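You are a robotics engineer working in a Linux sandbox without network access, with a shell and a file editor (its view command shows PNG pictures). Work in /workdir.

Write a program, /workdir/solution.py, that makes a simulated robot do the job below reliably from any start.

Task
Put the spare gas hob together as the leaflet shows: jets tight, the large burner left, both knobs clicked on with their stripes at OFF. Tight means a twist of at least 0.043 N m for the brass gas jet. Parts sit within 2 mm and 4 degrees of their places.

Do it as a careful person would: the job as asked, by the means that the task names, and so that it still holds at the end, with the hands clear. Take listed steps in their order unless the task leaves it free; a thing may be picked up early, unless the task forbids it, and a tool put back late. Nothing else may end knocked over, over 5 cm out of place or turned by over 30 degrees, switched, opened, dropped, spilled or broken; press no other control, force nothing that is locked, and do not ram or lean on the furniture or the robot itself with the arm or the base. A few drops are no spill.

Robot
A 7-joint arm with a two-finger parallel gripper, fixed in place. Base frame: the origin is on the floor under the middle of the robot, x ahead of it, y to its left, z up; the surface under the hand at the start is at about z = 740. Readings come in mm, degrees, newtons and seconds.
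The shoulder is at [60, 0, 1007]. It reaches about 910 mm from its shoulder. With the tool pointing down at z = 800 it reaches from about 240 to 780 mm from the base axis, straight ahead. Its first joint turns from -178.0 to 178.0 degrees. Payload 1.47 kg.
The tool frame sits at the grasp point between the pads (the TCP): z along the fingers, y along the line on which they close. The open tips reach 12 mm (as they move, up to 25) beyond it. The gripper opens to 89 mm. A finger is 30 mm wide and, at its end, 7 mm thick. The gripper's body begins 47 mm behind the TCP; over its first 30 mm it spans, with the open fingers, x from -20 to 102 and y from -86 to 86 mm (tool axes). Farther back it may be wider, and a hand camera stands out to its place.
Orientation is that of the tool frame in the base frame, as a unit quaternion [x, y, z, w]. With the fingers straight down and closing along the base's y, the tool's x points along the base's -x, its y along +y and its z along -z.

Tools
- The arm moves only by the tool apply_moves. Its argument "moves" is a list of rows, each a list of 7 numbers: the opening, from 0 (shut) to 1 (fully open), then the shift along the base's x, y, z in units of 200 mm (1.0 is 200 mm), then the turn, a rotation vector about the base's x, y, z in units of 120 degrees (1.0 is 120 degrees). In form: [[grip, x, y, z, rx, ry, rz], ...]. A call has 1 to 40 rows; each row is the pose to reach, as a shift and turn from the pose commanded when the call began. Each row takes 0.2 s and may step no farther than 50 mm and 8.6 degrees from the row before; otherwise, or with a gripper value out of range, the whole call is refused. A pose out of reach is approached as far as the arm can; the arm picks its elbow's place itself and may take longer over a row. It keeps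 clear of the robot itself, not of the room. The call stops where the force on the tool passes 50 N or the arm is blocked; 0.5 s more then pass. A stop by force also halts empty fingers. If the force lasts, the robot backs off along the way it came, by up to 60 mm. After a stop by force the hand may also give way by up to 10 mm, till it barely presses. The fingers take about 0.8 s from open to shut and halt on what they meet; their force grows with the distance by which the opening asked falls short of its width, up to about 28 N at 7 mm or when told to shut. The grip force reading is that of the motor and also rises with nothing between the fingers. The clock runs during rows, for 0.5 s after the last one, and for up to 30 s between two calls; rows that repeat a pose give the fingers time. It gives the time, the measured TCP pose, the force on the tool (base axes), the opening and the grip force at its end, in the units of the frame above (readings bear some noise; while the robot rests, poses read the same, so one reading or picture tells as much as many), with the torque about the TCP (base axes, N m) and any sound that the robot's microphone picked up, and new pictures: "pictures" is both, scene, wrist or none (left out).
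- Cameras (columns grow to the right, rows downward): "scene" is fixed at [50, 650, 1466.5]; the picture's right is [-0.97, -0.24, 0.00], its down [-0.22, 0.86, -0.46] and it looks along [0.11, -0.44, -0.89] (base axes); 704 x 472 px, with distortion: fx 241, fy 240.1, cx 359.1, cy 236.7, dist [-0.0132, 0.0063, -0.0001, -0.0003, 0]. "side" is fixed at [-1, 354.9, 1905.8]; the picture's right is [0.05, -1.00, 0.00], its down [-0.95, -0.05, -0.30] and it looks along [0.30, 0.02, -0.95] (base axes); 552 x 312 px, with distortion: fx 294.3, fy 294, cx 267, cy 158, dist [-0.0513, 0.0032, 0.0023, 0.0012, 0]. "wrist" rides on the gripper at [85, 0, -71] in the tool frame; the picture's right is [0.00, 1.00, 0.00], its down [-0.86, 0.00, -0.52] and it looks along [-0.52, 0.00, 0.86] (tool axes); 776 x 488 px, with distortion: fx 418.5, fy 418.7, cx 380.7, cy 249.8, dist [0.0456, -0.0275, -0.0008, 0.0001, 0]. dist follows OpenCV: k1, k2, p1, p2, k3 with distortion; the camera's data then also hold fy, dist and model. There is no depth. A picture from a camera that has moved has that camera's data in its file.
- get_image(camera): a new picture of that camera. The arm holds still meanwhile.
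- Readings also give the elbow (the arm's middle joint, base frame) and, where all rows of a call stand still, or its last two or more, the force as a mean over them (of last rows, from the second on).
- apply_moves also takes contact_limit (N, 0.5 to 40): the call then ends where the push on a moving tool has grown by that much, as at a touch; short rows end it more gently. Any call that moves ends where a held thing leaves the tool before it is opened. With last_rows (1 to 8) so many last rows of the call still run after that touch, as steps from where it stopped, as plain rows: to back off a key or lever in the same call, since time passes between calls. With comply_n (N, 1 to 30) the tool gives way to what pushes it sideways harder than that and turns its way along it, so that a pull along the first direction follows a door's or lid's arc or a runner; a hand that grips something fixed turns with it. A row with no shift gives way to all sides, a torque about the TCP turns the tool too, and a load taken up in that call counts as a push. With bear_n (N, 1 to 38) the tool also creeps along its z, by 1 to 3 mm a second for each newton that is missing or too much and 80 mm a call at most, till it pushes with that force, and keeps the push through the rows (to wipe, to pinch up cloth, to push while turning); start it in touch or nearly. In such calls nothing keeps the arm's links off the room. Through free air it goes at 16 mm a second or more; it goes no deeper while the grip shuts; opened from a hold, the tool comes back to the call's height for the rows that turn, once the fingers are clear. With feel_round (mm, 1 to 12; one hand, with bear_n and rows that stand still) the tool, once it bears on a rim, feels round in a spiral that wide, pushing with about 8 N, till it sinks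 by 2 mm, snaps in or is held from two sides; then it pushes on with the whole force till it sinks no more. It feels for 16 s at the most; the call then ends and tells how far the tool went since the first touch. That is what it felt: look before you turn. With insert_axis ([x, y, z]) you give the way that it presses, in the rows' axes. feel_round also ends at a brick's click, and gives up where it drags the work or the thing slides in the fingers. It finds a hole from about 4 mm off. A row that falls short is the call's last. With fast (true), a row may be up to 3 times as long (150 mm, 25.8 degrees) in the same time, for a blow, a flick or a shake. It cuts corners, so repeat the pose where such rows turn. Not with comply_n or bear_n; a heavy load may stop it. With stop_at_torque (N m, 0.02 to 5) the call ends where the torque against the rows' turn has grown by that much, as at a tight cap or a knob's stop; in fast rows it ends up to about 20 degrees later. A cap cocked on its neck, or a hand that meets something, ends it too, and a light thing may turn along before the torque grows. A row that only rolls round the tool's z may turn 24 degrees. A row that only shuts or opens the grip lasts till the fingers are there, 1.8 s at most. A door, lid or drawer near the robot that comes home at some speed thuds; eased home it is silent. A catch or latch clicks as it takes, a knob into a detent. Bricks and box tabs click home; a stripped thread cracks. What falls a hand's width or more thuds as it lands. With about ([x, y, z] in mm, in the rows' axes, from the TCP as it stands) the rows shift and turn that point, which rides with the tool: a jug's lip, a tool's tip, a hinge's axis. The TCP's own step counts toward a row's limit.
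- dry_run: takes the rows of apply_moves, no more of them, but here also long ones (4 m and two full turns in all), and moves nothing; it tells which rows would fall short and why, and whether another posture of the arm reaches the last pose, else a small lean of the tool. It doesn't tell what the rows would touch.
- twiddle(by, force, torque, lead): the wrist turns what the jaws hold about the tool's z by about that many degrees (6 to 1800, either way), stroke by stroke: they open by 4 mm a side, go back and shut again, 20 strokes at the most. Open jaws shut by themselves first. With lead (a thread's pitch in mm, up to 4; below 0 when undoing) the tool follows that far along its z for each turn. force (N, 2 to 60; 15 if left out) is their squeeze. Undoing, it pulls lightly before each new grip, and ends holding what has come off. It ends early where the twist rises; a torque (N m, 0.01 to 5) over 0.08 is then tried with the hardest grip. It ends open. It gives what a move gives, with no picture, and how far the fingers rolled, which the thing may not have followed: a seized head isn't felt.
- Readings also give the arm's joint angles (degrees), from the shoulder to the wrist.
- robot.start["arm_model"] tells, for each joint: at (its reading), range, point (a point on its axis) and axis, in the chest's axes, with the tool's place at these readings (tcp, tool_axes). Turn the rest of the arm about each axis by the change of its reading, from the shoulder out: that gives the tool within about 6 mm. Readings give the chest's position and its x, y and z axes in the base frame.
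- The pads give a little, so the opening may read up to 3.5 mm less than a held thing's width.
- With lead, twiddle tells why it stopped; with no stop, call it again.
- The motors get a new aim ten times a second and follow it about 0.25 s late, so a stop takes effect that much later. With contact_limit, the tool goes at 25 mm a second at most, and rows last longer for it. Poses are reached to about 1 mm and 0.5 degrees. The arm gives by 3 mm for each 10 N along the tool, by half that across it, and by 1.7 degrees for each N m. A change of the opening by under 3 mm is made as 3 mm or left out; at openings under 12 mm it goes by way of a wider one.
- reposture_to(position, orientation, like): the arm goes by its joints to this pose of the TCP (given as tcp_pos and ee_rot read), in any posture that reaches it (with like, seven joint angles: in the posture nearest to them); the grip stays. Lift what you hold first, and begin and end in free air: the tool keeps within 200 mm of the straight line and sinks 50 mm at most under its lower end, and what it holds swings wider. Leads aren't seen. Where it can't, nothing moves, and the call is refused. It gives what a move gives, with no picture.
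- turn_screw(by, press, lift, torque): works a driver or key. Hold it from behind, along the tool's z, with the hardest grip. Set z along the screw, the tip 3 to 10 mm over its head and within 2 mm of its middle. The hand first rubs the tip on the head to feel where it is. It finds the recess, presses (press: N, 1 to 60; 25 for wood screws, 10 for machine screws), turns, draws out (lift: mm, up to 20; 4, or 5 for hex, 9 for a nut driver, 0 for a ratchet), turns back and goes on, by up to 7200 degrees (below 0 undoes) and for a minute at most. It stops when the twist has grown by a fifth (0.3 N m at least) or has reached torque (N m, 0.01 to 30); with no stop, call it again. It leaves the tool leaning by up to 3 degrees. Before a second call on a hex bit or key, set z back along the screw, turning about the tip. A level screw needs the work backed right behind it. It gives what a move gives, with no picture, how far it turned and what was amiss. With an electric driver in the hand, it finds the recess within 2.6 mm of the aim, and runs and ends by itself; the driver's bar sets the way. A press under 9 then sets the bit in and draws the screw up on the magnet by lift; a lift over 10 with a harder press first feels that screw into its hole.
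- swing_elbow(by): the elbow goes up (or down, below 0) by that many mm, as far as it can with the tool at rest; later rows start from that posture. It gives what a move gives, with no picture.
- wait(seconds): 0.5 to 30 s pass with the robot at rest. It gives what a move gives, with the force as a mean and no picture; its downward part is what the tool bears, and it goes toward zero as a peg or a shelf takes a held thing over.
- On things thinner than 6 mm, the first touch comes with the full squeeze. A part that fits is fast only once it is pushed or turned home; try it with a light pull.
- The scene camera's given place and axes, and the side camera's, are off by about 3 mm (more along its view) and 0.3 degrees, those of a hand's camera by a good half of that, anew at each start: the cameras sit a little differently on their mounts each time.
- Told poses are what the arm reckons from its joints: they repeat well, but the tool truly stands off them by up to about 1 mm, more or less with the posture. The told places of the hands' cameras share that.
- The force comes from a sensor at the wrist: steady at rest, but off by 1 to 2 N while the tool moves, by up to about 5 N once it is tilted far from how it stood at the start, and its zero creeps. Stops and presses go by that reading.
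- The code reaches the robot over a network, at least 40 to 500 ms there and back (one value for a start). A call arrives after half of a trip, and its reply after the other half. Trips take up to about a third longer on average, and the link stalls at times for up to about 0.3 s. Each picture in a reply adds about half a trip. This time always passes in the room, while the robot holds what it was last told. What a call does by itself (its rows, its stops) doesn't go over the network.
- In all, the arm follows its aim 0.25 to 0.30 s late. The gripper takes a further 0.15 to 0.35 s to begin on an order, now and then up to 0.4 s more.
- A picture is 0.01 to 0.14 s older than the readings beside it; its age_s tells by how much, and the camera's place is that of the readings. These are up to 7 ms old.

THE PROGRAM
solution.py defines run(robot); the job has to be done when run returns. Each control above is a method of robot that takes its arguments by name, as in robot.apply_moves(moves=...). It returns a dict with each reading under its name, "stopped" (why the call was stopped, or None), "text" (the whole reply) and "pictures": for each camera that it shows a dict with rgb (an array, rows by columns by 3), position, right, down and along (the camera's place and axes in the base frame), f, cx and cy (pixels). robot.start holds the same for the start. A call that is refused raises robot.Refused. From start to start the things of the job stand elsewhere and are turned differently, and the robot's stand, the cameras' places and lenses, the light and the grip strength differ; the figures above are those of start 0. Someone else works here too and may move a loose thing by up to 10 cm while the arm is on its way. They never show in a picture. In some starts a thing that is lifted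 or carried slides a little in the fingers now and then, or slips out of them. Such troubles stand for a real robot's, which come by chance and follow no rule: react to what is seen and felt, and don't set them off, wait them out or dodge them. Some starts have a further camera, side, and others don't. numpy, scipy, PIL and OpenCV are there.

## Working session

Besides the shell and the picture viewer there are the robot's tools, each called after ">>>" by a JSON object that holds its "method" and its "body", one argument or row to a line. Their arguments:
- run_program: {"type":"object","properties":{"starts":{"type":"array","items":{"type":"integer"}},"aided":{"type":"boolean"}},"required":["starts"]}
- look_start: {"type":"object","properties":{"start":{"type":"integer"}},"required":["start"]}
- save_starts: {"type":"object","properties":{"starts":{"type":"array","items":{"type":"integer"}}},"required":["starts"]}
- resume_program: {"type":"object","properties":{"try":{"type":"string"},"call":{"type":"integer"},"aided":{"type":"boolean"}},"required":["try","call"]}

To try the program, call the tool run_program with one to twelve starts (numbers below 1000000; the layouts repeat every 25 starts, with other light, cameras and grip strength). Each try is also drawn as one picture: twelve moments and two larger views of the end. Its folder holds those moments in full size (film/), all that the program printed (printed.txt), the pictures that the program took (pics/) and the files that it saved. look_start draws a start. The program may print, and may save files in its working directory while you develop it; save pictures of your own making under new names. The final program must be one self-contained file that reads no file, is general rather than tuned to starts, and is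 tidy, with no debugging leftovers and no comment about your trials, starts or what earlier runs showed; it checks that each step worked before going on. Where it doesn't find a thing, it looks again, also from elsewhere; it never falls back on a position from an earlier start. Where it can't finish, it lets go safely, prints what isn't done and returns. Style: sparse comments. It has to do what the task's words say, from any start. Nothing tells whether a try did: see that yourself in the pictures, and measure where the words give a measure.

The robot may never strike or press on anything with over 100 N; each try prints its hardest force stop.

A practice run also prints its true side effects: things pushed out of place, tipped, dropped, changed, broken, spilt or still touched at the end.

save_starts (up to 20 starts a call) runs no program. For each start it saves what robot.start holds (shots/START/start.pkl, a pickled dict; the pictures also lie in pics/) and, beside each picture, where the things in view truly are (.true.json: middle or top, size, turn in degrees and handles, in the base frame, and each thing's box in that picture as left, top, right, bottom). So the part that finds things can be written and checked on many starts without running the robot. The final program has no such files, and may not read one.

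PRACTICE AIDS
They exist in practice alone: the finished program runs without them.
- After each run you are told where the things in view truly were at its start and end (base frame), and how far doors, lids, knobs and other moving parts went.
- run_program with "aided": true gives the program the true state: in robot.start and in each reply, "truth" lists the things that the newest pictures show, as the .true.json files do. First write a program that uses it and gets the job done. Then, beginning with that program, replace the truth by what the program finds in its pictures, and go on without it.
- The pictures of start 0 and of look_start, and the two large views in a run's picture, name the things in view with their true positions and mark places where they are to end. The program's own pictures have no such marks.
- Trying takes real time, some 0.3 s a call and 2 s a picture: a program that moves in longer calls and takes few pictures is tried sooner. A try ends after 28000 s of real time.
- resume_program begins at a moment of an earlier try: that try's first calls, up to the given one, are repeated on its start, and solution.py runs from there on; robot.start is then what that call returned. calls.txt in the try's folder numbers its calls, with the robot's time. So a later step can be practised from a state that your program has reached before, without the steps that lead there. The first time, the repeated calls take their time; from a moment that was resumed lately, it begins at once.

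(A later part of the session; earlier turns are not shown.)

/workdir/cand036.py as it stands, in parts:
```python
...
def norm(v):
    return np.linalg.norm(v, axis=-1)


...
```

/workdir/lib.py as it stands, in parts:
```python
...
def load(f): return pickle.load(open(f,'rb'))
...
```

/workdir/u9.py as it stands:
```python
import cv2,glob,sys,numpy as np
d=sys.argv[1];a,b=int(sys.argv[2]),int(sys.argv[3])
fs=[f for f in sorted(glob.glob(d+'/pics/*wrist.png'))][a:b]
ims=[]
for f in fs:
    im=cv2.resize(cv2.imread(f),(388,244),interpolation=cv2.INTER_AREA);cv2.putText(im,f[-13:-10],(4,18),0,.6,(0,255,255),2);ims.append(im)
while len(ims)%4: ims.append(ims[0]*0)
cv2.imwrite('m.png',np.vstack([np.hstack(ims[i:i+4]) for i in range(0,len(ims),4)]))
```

View /workdir/m.png

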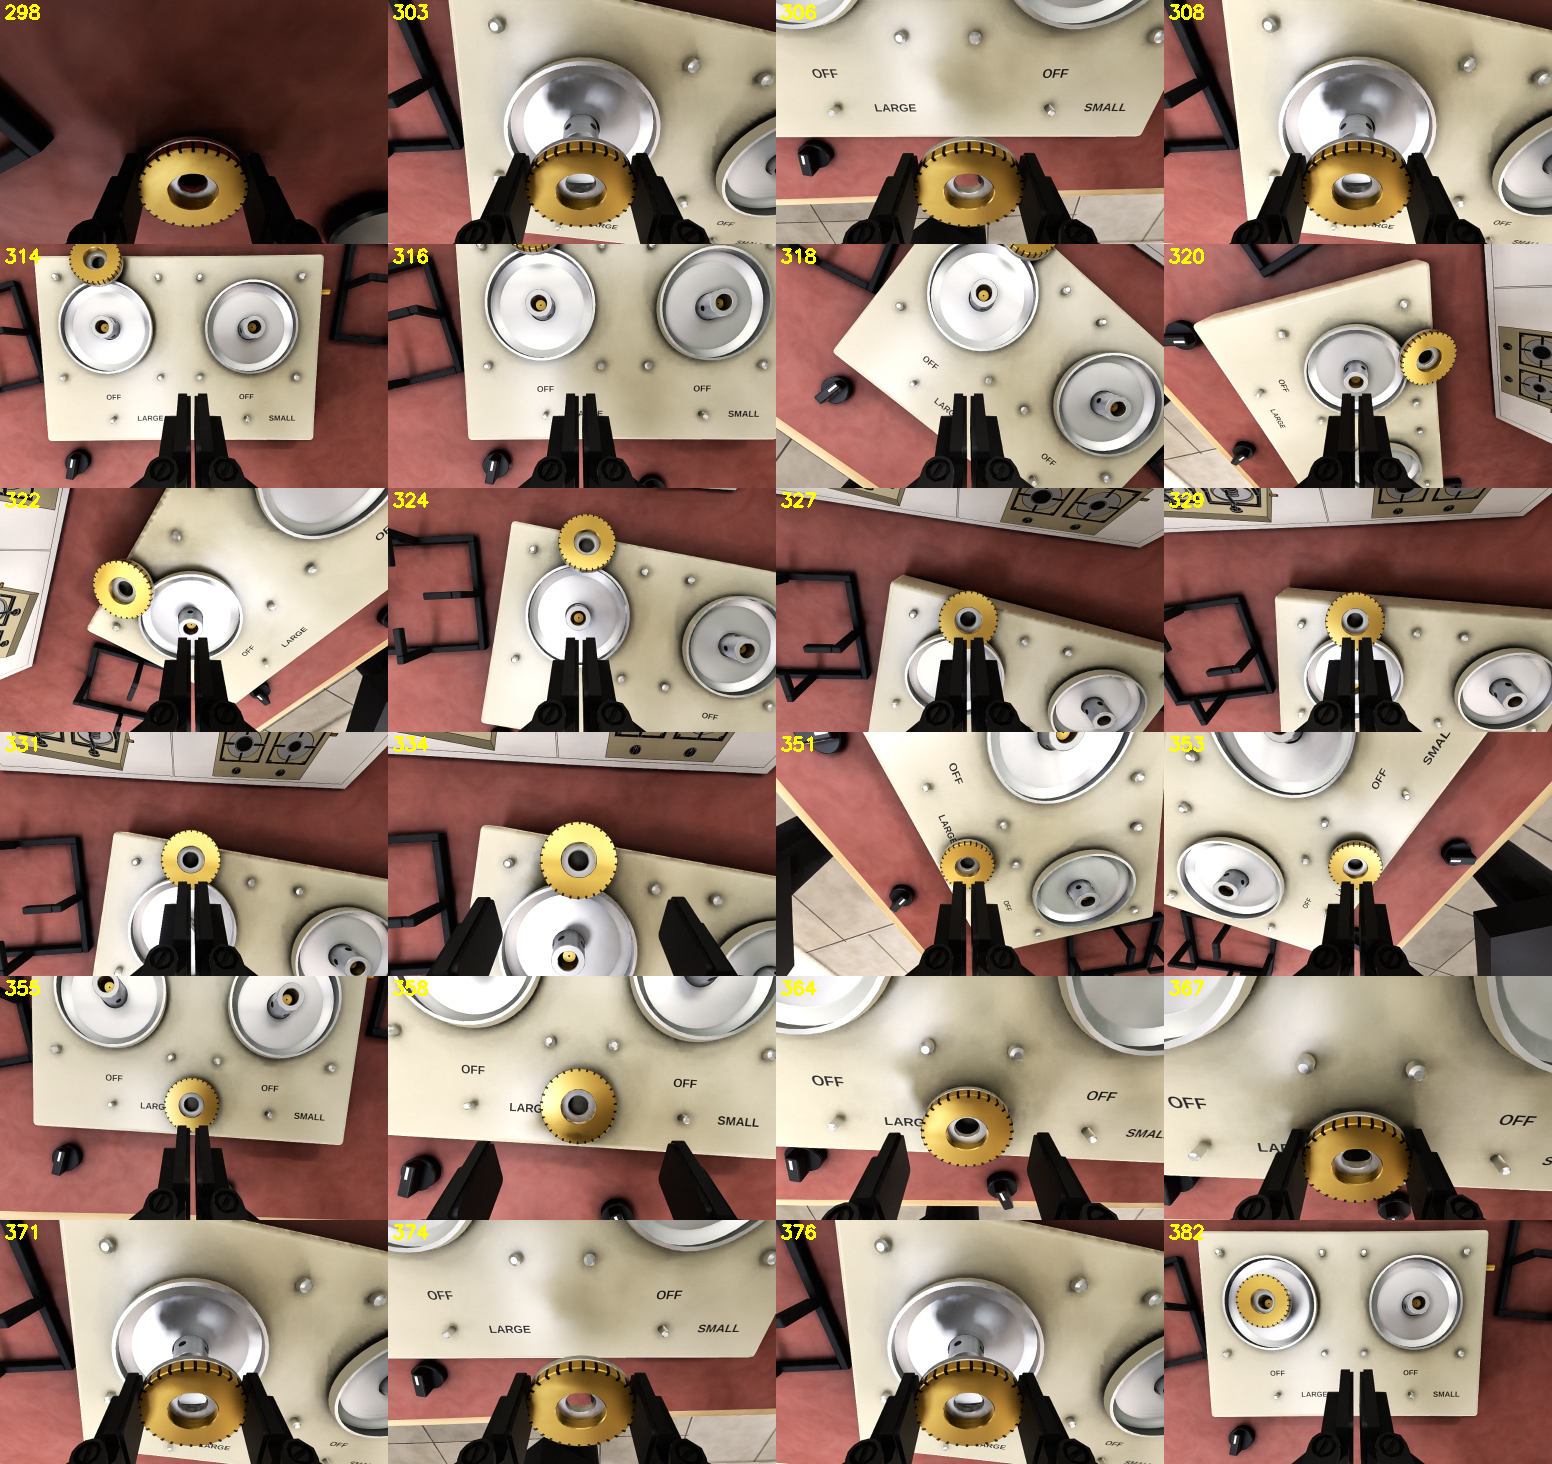

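```bash
cd /workdir && python3 u9.py runs/036_start18015 58 82; sed -n 262,280p runs/036_start17014/calls.txt; grep -l "does not sit right" runs/*/printed.txt | while read f; do echo $f $(grep "does not sit right" $f | sort | uniq -c | tr '\n' ' '); done
```

```text
262 508.0 s apply_moves
263 510.7 s apply_moves
264 510.8 s get_image
265 512.4 s apply_moves
266 514.2 s apply_moves
267 517.4 s apply_moves
268 517.5 s get_image
269 519.1 s apply_moves
270 520.6 s apply_moves
271 520.7 s get_image
272 522.1 s apply_moves
273 522.2 s get_image
274 523.0 s apply_moves
275 525.8 s apply_moves
276 527.0 s apply_moves
277 527.9 s apply_moves
278 529.4 s apply_moves
279 529.4 s get_image
280 531.4 s apply_moves
runs/020_start5/printed.txt 1 the large cap does not sit right; trying again
runs/022_start25/printed.txt 4 the small crown does not sit right; trying again
runs/022_start31/printed.txt 1 the pan support does not sit right; trying again
runs/022_start32/printed.txt 9 the small crown does not sit right; trying again
runs/022_start36/printed.txt 1 the small crown does not sit right; trying again
runs/022_start37/printed.txt 1 the small crown does not sit right; trying again
runs/024_start53/printed.txt 1 the jet does not sit right 1 the mixing tube does not sit right 1 the small crown does not sit right
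runs/027_start11/printed.txt 1 the knob does not sit right
runs/027_start2/printed.txt 1 the small cap does not sit right 1 the small crown does not sit right
runs/029_start23/printed.txt 1 the large crown does not sit right
runs/032_start23/printed.txt 1 the large crown does not sit right
runs/036_start17014/printed.txt 1 the large crown does not sit right
runs/036_start18015/printed.txt 1 the large crown does not sit right
```

View /workdir/m.png

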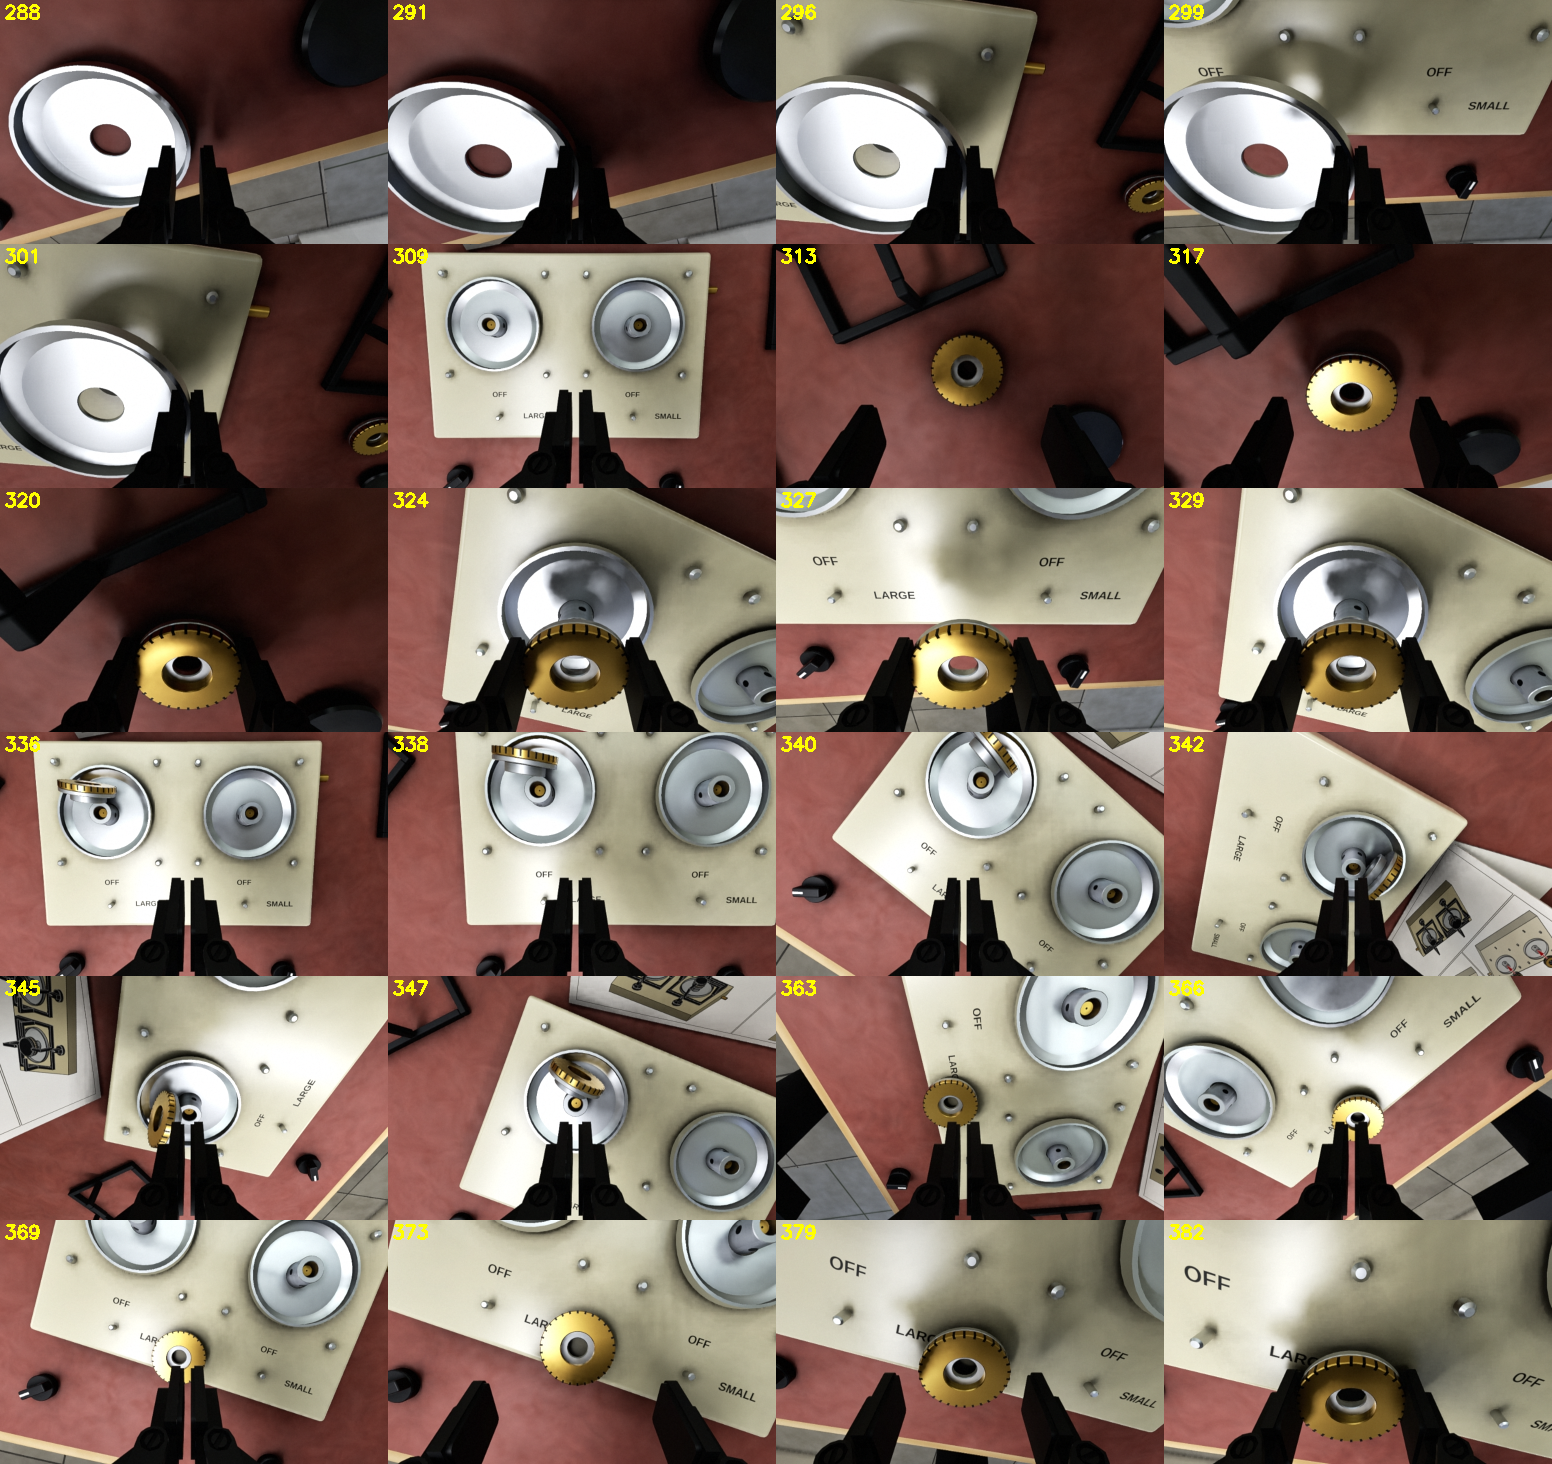

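```bash
cd /workdir && cp solution.py good036.py && cat > solution.py <<'E'
def show(tag, r):
    t = [(x['name'][:12], x['centre'], x.get('tilt'), x.get('yaw')) for x in r.get('truth', []) if x['name'] in ('large burner crown', 'mixing tube', 'steel drip ring')]
    print(tag, r.get('time'), r.get('tcp_pos'), r.get('width'), r.get('force'), t)
def run(robot):
    print(robot.start['text'])
    show('start', robot.start)
    for i in range(3):
        show('img', robot.get_image(camera='wrist'))
        r = robot.wait(seconds=1.); print(r['text'])
E
sed -n 285,300p runs/036_start18015/calls.txt
```

```text
285 592.1 s apply_moves
286 595.4 s apply_moves
287 595.5 s get_image
288 597.4 s apply_moves
289 599.7 s apply_moves
290 599.9 s get_image
291 602.3 s apply_moves
292 602.5 s get_image
293 604.4 s apply_moves
294 607.4 s apply_moves
295 608.7 s apply_moves
296 609.6 s apply_moves
297 611.5 s apply_moves
298 611.6 s get_image
299 613.0 s apply_moves
300 613.2 s get_image
```

>>> {"method": "resume_program", "body": {
  "try": "036_start17014",
  "call": 276,
  "aided": true
}}

```text
start 17014: the program ran to its end; ended at 532 s after 6 calls; force stops 0; side effects: none; picture: runs/037_start17014/film.png
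truly, at the start (base frame, mm): spare gas hob middle [492.0, 434.0, 770.0], turned -47.0 degrees; mixing tube middle [305.0, 377.0, 753.0], turned -13.0 degrees; steel drip ring middle [493.0, 116.0, 747.0], turned -157.0 degrees; large burner crown middle [726.0, 92.0, 749.0], turned 32.0 degrees; large burner cap middle [696.0, -33.0, 748.0], turned -105.0 degrees; iron pan support middle [753.0, 274.0, 768.0], turned 127.0 degrees; mixing tube middle [239.0, 370.0, 753.0], turned -176.0 degrees; steel drip ring middle [160.0, 533.0, 747.0], turned -23.0 degrees; small burner crown middle [49.0, 782.0, 749.0], turned 175.0 degrees; small burner cap middle [132.0, 679.0, 748.0], turned 47.0 degrees; iron pan support middle [295.0, 664.0, 768.0], turned -34.0 degrees; brass gas jet middle [397.0, 303.0, 747.0], turned 44.0 degrees; black gas knob middle [366.0, 261.0, 753.0], turned -21.0 degrees; brass gas jet middle [268.0, 306.0, 747.0], turned 7.0 degrees; black gas knob middle [247.0, 445.0, 753.0], turned -60.0 degrees
truly, at the end (base frame, mm): spare gas hob middle [492.0, 433.0, 770.0], turned -47.0 degrees; mixing tube middle [567.0, 397.0, 803.0], turned -32.0 degrees; steel drip ring middle [566.0, 397.0, 797.0], turned -133.0 degrees; large burner crown middle [498.0, 582.0, 802.0], turned -140.0 degrees; large burner cap middle [696.0, -33.0, 748.0], turned -105.0 degrees; iron pan support middle [753.0, 274.0, 768.0], turned 127.0 degrees; mixing tube middle [447.0, 527.0, 803.0], turned 171.0 degrees; steel drip ring middle [447.0, 527.0, 797.0], turned -47.0 degrees; small burner crown middle [49.0, 782.0, 749.0], turned 175.0 degrees; small burner cap middle [132.0, 679.0, 748.0], turned 47.0 degrees; iron pan support middle [295.0, 664.0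, 768.0], turned -34.0 degrees; brass gas jet middle [567.0, 397.0, 799.0], turned 141.0 degrees; black gas knob middle [366.0, 261.0, 753.0], turned -21.0 degrees; brass gas jet middle [447.0, 526.0, 799.0], turned 154.0 degrees; black gas knob middle [247.0, 445.0, 753.0], turned -60.0 degrees; gas hob leaflet middle [599.0, 741.0, 873.0], turned -40.0 degrees
1.1, 5.0]
elbow: [221.0, 182.0, 1179.1]
joints allow a turn about the tool's z of: [190.0, -200.0]
chest position: [-0.1, -0.1, 1006.9]
chest axes: [[1.0, 0.0, 0.0], [0.0, 1.0, 0.0], [0.0, 0.0, 1.0]]
start 527.0 [447.5, 526.2, 831.9] 66.5 [-0.4, 0.2, 0.5] [('mixing tube', [567.0, 397.0, 803.0], 0, -32.0), ('steel drip r', [566.0, 397.0, 797.0], 0, -133.0), ('large burner', [498.0, 582.0, 802.0], 12, -140.0), ('mixing tube', [447.0, 527.0, 803.0], 0, 171.0), ('steel drip r', [447.0, 527.0, 797.0], 0, -47.0)]
img None None None None [('mixing tube', [567.0, 397.0, 803.0], 0, -32.0), ('steel drip r', [566.0, 397.0, 797.0], 0, -133.0), ('large burner', [498.0, 582.0, 802.0], 12, -140.0), ('mixing tube', [447.0, 527.0, 803.0], 0, 171.0), ('steel drip r', [447.0, 527.0, 797.0], 0, -47.0)]
time: 528.6
tcp_pos: [447.6, 526.2, 832.1]
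ee_rot: [0.893, 0.449, -0.001, 0.001]
force: [-0.4, 0.2, 0.5]
mean force: [-0.35, 0.22, 0.54]
moment: [-0.02, -0.07, 0.0]
width: 66.5
grasp_force: 0.0
joint angles: [46.0, 44.7, 11.2, 75.2, -8.9, 61.1, 5.0]
elbow: [221.0, 182.0, 1179.1]
chest position: [-0.1, -0.1, 1006.9]
chest axes: [[1.0, 0.0, 0.0], [0.0, 1.0, 0.0], [0.0, 0.0, 1.0]]
img None None None None [('mixing tube', [567.0, 397.0, 803.0], 0, -32.0), ('steel drip r', [566.0, 397.0, 797.0], 0, -133.0), ('large burner', [498.0, 582.0, 802.0], 12, -140.0), ('mixing tube', [447.0, 527.0, 803.0], 0, 171.0), ('steel drip r', [447.0, 527.0, 797.0], 0, -47.0)]
time: 530.2
tcp_pos: [447.6, 526.2, 832.1]
ee_rot: [0.893, 0.449, -0.001, 0.001]
force: [-0.4, 0.2, 0.6]
mean force: [-0.37, 0.25, 0.53]
moment: [-0.01, -0.07, 0.01]
width: 66.5
grasp_force: 0.0
joint angles: [46.0, 44.7, 11.2, 75.2, -8.9, 61.1, 5.0]
elbow: [221.0, 182.0, 1179.1]
chest position: [-0.1, -0.1, 1006.9]
chest axes: [[1.0, 0.0, 0.0], [0.0, 1.0, 0.0], [0.0, 0.0, 1.0]]
img None None None None [('mixing tube', [567.0, 397.0, 803.0], 0, -32.0), ('steel drip r', [566.0, 397.0, 797.0], 0, -133.0), ('large burner', [498.0, 582.0, 802.0], 12, -140.0), ('mixing tube', [447.0, 527.0, 803.0], 0, 171.0), ('steel drip r', [447.0, 527.0, 797.0], 0, -47.0)]
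time: 531.9
tcp_pos: [447.6, 526.2, 832.1]
ee_rot: [0.893, 0.449, -0.001, 0.001]
force: [-0.4, 0.2, 0.6]
mean force: [-0.4, 0.26, 0.54]
moment: [-0.02, -0.07, 0.01]
width: 66.5
grasp_force: 0.0
joint angles: [46.0, 44.7, 11.2, 75.2, -8.9, 61.1, 5.0]
elbow: [221.0, 182.0, 1179.1]
chest position: [-0.1, -0.1, 1006.9]
chest axes: [[1.0, 0.0, 0.0], [0.0, 1.0, 0.0], [0.0, 0.0, 1.0]]
```

```bash
cd /workdir && cat > solution.py <<'E'
def show(tag, r):
    t = [(x['name'][:12], x['centre'], x.get('tilt'), x.get('yaw')) for x in r.get('truth', []) if x['name'] in ('large burner crown', 'mixing tube', 'steel drip ring') and x['centre'][1] > 480]
    print(tag, r.get('time'), r.get('tcp_pos'), r.get('width'), r.get('force'), r.get('moment'), r.get('grasp_force'), t)
def run(robot):
    print(robot.start['text'][:300])
    show('start', robot.start)
    show('img', robot.get_image(camera='wrist'))
    for i in range(3):
        show('wait', robot.wait(seconds=.5))
        show('img', robot.get_image(camera='wrist'))
    r = robot.apply_moves(moves=[[66.5/89,0,0,0,0,0,0]], pictures='wrist'); show('open', r); print(r['text'][:200])
E
```

```text
(no output)
```

>>> {"method": "resume_program", "body": {
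  "try": "036_start17014",
  "call": 275,
  "aided": true
}}

```text
start 17014: the program ran to its end; ended at 531 s after 8 calls; force stops 0; side effects: none; picture: runs/038_start17014/film.png
truly, at the start (base frame, mm): spare gas hob middle [492.0, 434.0, 770.0], turned -47.0 degrees; mixing tube middle [305.0, 377.0, 753.0], turned -13.0 degrees; steel drip ring middle [493.0, 116.0, 747.0], turned -157.0 degrees; large burner crown middle [726.0, 92.0, 749.0], turned 32.0 degrees; large burner cap middle [696.0, -33.0, 748.0], turned -105.0 degrees; iron pan support middle [753.0, 274.0, 768.0], turned 127.0 degrees; mixing tube middle [239.0, 370.0, 753.0], turned -176.0 degrees; steel drip ring middle [160.0, 533.0, 747.0], turned -23.0 degrees; small burner crown middle [49.0, 782.0, 749.0], turned 175.0 degrees; small burner cap middle [132.0, 679.0, 748.0], turned 47.0 degrees; iron pan support middle [295.0, 664.0, 768.0], turned -34.0 degrees; brass gas jet middle [397.0, 303.0, 747.0], turned 44.0 degrees; black gas knob middle [366.0, 261.0, 753.0], turned -21.0 degrees; brass gas jet middle [268.0, 306.0, 747.0], turned 7.0 degrees; black gas knob middle [247.0, 445.0, 753.0], turned -60.0 degrees
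truly, at the end (base frame, mm): spare gas hob middle [492.0, 433.0, 770.0], turned -47.0 degrees; mixing tube middle [567.0, 397.0, 803.0], turned -32.0 degrees; steel drip ring middle [566.0, 397.0, 797.0], turned -133.0 degrees; large burner crown middle [447.0, 526.0, 817.0], turned 75.0 degrees; large burner cap middle [696.0, -33.0, 748.0], turned -105.0 degrees; iron pan support middle [753.0, 274.0, 768.0], turned 127.0 degrees; mixing tube middle [448.0, 526.0, 803.0], turned -171.0 degrees; steel drip ring middle [448.0, 525.0, 797.0], turned -49.0 degrees; small burner crown middle [49.0, 782.0, 749.0], turned 175.0 degrees; small burner cap middle [132.0, 679.0, 748.0], turned 47.0 degrees; iron pan support middle [295.0, 664.0, 768.0], turned -34.0 degrees; brass gas jet middle [567.0, 397.0, 799.0], turned 141.0 degrees; black gas knob middle [366.0, 261.0, 753.0], turned -21.0 degrees; brass gas jet middle [447.0, 527.0, 799.0], turned 153.0 degrees; black gas knob middle [247.0, 445.0, 753.0], turned -60.0 degrees; gas hob leaflet middle [599.0, 741.0, 873.0], turned -40.0 degrees
time: 525.8
tcp_pos: [447.5, 526.3, 832.1]
ee_rot: [0.893, 0.449, -0.001, 0.001]
force: [-0.3, 0.1, 1.1]
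moment: [0.0, -0.06, 0.0]
width: 57.3
grasp_force: 26.8
joint angles: [46.0, 44.7, 11.2, 75.2, -8.9, 61.1, 5.0]
elbow: [220.8, 182.1, 1179.0]
joints allow a turn about the tool's z of: [190.0, -2
start 525.8 [447.5, 526.3, 832.1] 57.3 [-0.3, 0.1, 1.1] [0.0, -0.06, 0.0] 26.8 [('large burner', [447.0, 526.0, 817.0], 0, 75.0), ('mixing tube', [448.0, 526.0, 803.0], 0, -171.0), ('steel drip r', [448.0, 525.0, 797.0], 0, -49.0)]
img None None None None None None [('large burner', [447.0, 526.0, 817.0], 0, 75.0), ('mixing tube', [448.0, 526.0, 803.0], 0, -171.0), ('steel drip r', [448.0, 525.0, 797.0], 0, -49.0)]
wait 526.9 [447.6, 526.2, 832.1] 57.3 [-0.2, 0.2, 0.9] [-0.02, -0.05, 0.0] 26.5 [('large burner', [447.0, 526.0, 817.0], 0, 75.0), ('mixing tube', [448.0, 526.0, 803.0], 0, -171.0), ('steel drip r', [448.0, 525.0, 797.0], 0, -49.0)]
img None None None None None None [('large burner', [447.0, 526.0, 817.0], 0, 75.0), ('mixing tube', [448.0, 526.0, 803.0], 0, -171.0), ('steel drip r', [448.0, 525.0, 797.0], 0, -49.0)]
wait 528.1 [447.6, 526.2, 832.1] 57.3 [-0.1, 0.1, 0.9] [-0.03, -0.02, 0.0] 26.9 [('large burner', [447.0, 526.0, 817.0], 0, 75.0), ('mixing tube', [448.0, 526.0, 803.0], 0, -171.0), ('steel drip r', [448.0, 525.0, 797.0], 0, -49.0)]
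img None None None None None None [('large burner', [447.0, 526.0, 817.0], 0, 75.0), ('mixing tube', [448.0, 526.0, 803.0], 0, -171.0), ('steel drip r', [448.0, 525.0, 797.0], 0, -49.0)]
wait 529.2 [447.6, 526.2, 832.1] 57.3 [-0.3, 0.1, 0.7] [-0.03, -0.07, 0.0] 27.0 [('large burner', [447.0, 526.0, 817.0], 0, 75.0), ('mixing tube', [448.0, 526.0, 803.0], 0, -171.0), ('steel drip r', [448.0, 525.0, 797.0], 0, -49.0)]
img None None None None None None [('large burner', [447.0, 526.0, 817.0], 0, 75.0), ('mixing tube', [448.0, 526.0, 803.0], 0, -171.0), ('steel drip r', [448.0, 525.0, 797.0], 0, -49.0)]
open 530.5 [447.6, 526.2, 832.1] 66.5 [-0.5, 0.0, 0.5] [0.0, -0.09, 0.0] 0.0 [('large burner', [447.0, 526.0, 817.0], 0, 75.0), ('mixing tube', [448.0, 526.0, 803.0], 0, -171.0), ('steel drip r', [448.0, 525.0, 797.0], 0, -49.0)]
time: 530.5
tcp_pos: [447.6, 526.2, 832.1]
ee_rot: [0.893, 0.449, -0.001, 0.001]
force: [-0.5, 0.0, 0.5]
mean force: [-0.27, 0.17, 0.68]
moment: [0.0, -0.09, 0.0]
width: 66.5
grasp_force: 0.0
joint an
```

```bash
cd /workdir && cp good036.py solution.py && cat > u10.py <<'E'
import glob,pickle,numpy as np,sys
for d in sys.argv[1:]:
    last=None
    for f in sorted(glob.glob(d+'/v*.pkl')):
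        D=pickle.load(open(f,'rb'));T=D['T']
        c=[t for t in T if t['name']=='large burner crown']
        if not c: continue
        c=c[0];tb=min([t for t in T if t['name']=='mixing tube'] or [c],key=lambda t:np.linalg.norm(np.subtract(t['centre'],c['centre'])))
        s=(c['centre'],c['tilt'],c['yaw'],tb['centre'],tb['yaw'])
        if s!=last and c['centre'][2]>780: print(f[-9:],s)
        last=s
E
python3 u10.py runs/032_start23 | head -30; grep -n "does not sit" -B28 runs/032_start23/log.txt | cut -c1-190 | head -60
```

```text
v0306.pkl ([551.0, 81.0, 845.0], 0, 12.0, [550.0, 79.0, 803.0], 21.0)
v0309.pkl ([428.0, -30.0, 865.0], 0, 4.0, [553.0, -97.0, 803.0], 90.0)
v0311.pkl ([551.0, 79.0, 845.0], 0, 12.0, [550.0, 79.0, 803.0], 21.0)
v0317.pkl ([551.0, 79.0, 817.0], 0, 12.0, [550.0, 79.0, 803.0], 21.0)
v0345.pkl ([530.0, 96.0, 814.0], 46, 165.0, [549.0, 79.0, 805.0], 45.0)
v0378.pkl ([441.0, -13.0, 799.0], 0, 124.0, [553.0, -97.0, 803.0], 90.0)
v0395.pkl ([441.0, -12.0, 799.0], 0, 124.0, [553.0, -97.0, 803.0], 90.0)
v0400.pkl ([550.0, 80.0, 855.0], 0, 135.0, [549.0, 80.0, 803.0], 51.0)
v0403.pkl ([426.0, -31.0, 865.0], 0, 127.0, [553.0, -97.0, 803.0], 90.0)
v0406.pkl ([550.0, 80.0, 855.0], 0, 135.0, [549.0, 80.0, 803.0], 51.0)
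v0412.pkl ([549.0, 80.0, 817.0], 0, 135.0, [550.0, 80.0, 803.0], 51.0)
v0440.pkl ([550.0, 80.0, 817.0], 0, 135.0, [550.0, 80.0, 803.0], 51.0)
v0484.pkl ([551.0, 80.0, 817.0], 0, 135.0, [550.0, 80.0, 803.0], 50.0)
```

```bash
cd /workdir && cmp solution.py good036.py
```

```text
(no output)
```

>>> {"method": "run_program", "body": {
  "starts": [25000,26001,27002,28003,29004,30005,31006,32007,33008,34009,35017,36023]
}}

```text
start 25000: the simulator could not run this start; take another

start 26001: the simulator could not run this start; take another

start 27002: the simulator could not run this start; take another

start 28003: the simulator could not run this start; take another

start 29004: the simulator could not run this start; take another

start 30005: the simulator could not run this start; take another

start 31006: the simulator could not run this start; take another

start 32007: the simulator could not run this start; take another

start 33008: the simulator could not run this start; take another

start 34009: the simulator could not run this start; take another

start 35017: the simulator could not run this start; take another

start 36023: the simulator could not run this start; take another
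```

```bash
cd /workdir; df -h . /tmp | cat; du -sh runs shots 2>/dev/null; ls runs | tail -16; python3 -m py_compile solution.py && cmp solution.py good036.py && echo same; free -g | head -2
```

```text
Filesystem      Size  Used Avail Use% Mounted on
/dev/vda        252G   18G   64G  22% /
/dev/vda        252G   18G   64G  22% /
17G	runs
61M	shots
036_start23022
036_start24024
037_start17014
038_start17014
039_start25000
039_start26001
039_start27002
039_start28003
039_start29004
039_start30005
039_start31006
039_start32007
039_start33008
039_start34009
039_start35017
039_start36023
same
               total        used        free      shared  buff/cache   available
Mem:               3           0           3           0           0           3
```

```bash
cd /workdir && ls -la runs/039_start25000 runs/039_start36023; for f in runs/039_start25000/*.txt; do echo $f; tail -5 $f; done
```

```text
runs/039_start25000:
total 116
drwxr-xr-x   4 agent agent  4096 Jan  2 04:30 .
drwxr-xr-x 168 agent agent  4096 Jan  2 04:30 ..
drwxr-xr-x   2 agent agent 20480 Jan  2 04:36 .link
drwxr-xr-x   2 agent agent  4096 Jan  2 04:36 pics
-rw-r--r--   1 agent agent     0 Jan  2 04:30 printed.txt
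-rw-r--r--   1 agent agent 78871 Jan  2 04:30 solution.py

runs/039_start36023:
total 116
drwxr-xr-x   4 agent agent  4096 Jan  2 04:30 .
drwxr-xr-x 168 agent agent  4096 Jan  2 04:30 ..
drwxr-xr-x   2 agent agent 20480 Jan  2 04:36 .link
drwxr-xr-x   2 agent agent  4096 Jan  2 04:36 pics
-rw-r--r--   1 agent agent     0 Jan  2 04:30 printed.txt
-rw-r--r--   1 agent agent 78871 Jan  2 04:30 solution.py
runs/039_start25000/printed.txt
```

>>> {"method": "run_program", "body": {
  "starts": [37000,38001]
}}

```text
start 37000: the program ran to its end; ended at 884 s after 472 calls; force stops 0; side effects: none; picture: runs/040_start37000/film.png
truly, at the start (base frame, mm): spare gas hob middle [446.0, 379.0, 770.0], turned -41.0 degrees; mixing tube middle [379.0, 59.0, 753.0], turned 15.0 degrees; steel drip ring middle [503.0, 19.0, 747.0], turned -51.0 degrees; large burner crown middle [747.0, -91.0, 749.0], turned -121.0 degrees; large burner cap middle [595.0, -91.0, 748.0], turned 120.0 degrees; iron pan support middle [729.0, 128.0, 768.0], turned 43.0 degrees; mixing tube middle [237.0, 305.0, 753.0], turned 19.0 degrees; steel drip ring middle [142.0, 535.0, 747.0], turned 25.0 degrees; small burner crown middle [-55.0, 605.0, 749.0], turned -161.0 degrees; small burner cap middle [84.0, 729.0, 748.0], turned 126.0 degrees; iron pan support middle [293.0, 674.0, 768.0], turned 26.0 degrees; brass gas jet middle [376.0, 163.0, 747.0], turned -146.0 degrees; black gas knob middle [419.0, 128.0, 753.0], turned -39.0 degrees; brass gas jet middle [333.0, 189.0, 747.0], turned 119.0 degrees; black gas knob middle [132.0, 337.0, 753.0], turned -11.0 degrees
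truly, at the end (base frame, mm): spare gas hob middle [446.0, 379.0, 770.0], turned -41.0 degrees; mixing tube middle [523.0, 352.0, 803.0], turned 28.0 degrees; steel drip ring middle [524.0, 352.0, 797.0], turned -14.0 degrees; large burner crown middle [391.0, 467.0, 817.0], turned -58.0 degrees; large burner cap middle [391.0, 467.0, 828.0], turned 154.0 degrees; iron pan support middle [524.0, 352.0, 818.0], turned 49.0 degrees; mixing tube middle [390.0, 467.0, 803.0], turned 41.0 degrees; steel drip ring middle [390.0, 468.0, 797.0], turned -1.0 degrees; small burner crown middle [523.0, 352.0, 817.0], turned 136.0 degrees; small burner cap middle [522.0, 351.0, 828.0], turned 75.0 degrees; iron pan support middle [390.0, 467.0, 818.0], turned 49.0 degrees; black gas knob middle [446.0, 263.0, 805.0], turned -41.0 degrees; black gas knob middle [313.0, 378.0, 805.0], turned -41.0 degrees; gas hob leaflet middle [713.0, 520.0, 873.0], turned -45.0 degrees

start 38001: the program ran to its end; ended at 996 s after 474 calls; force stops 0; side effects: none; picture: runs/040_start38001/film.png
truly, at the start (base frame, mm): spare gas hob middle [424.0, 423.0, 770.0], turned -45.0 degrees; mixing tube middle [257.0, 330.0, 753.0], turned -179.0 degrees; steel drip ring middle [566.0, 147.0, 747.0], turned -39.0 degrees; large burner crown middle [670.0, -52.0, 749.0], turned -146.0 degrees; large burner cap middle [589.0, -1.0, 748.0], turned -32.0 degrees; iron pan support middle [752.0, 221.0, 768.0], turned -32.0 degrees; mixing tube middle [13.0, 651.0, 753.0], turned -105.0 degrees; steel drip ring middle [95.0, 584.0, 747.0], turned -45.0 degrees; small burner crown middle [-58.0, 665.0, 749.0], turned -144.0 degrees; small burner cap middle [25.0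, 486.0, 748.0], turned -44.0 degrees; iron pan support middle [207.0, 728.0, 768.0], turned 13.0 degrees; brass gas jet middle [308.0, 304.0, 747.0], turned 24.0 degrees; black gas knob middle [370.0, 196.0, 753.0], turned 120.0 degrees; brass gas jet middle [432.0, 195.0, 747.0], turned -134.0 degrees; black gas knob middle [139.0, 406.0, 753.0], turned 143.0 degrees
truly, at the end (base frame, mm): spare gas hob middle [424.0, 423.0, 770.0], turned -45.0 degrees; mixing tube middle [499.0, 390.0, 803.0], turned 167.0 degrees; steel drip ring middle [499.0, 392.0, 797.0], turned -13.0 degrees; large burner crown middle [375.0, 515.0, 817.0], turned -82.0 degrees; large burner cap middle [375.0, 515.0, 828.0], turned 26.0 degrees; iron pan support middle [500.0, 390.0, 818.0], turned -45.0 degrees; mixing tube middle [375.0, 514.0, 803.0], turned -136.0 degrees; steel drip ring middle [376.0, 515.0, 797.0], turned -73.0 degrees; small burner crown middle [500.0, 390.0, 817.0], turned 158.0 degrees; small burner cap middle [500.0, 390.0, 828.0], turned -51.0 degrees; iron pan support middle [374.0, 514.0, 818.0], turned -45.0 degrees; black gas knob middle [417.0, 306.0, 805.0], turned -45.0 degrees; black gas knob middle [292.0, 430.0, 805.0], turned -45.0 degrees; gas hob leaflet middle [644.0, 639.0, 873.0], turned -47.0 degrees
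```

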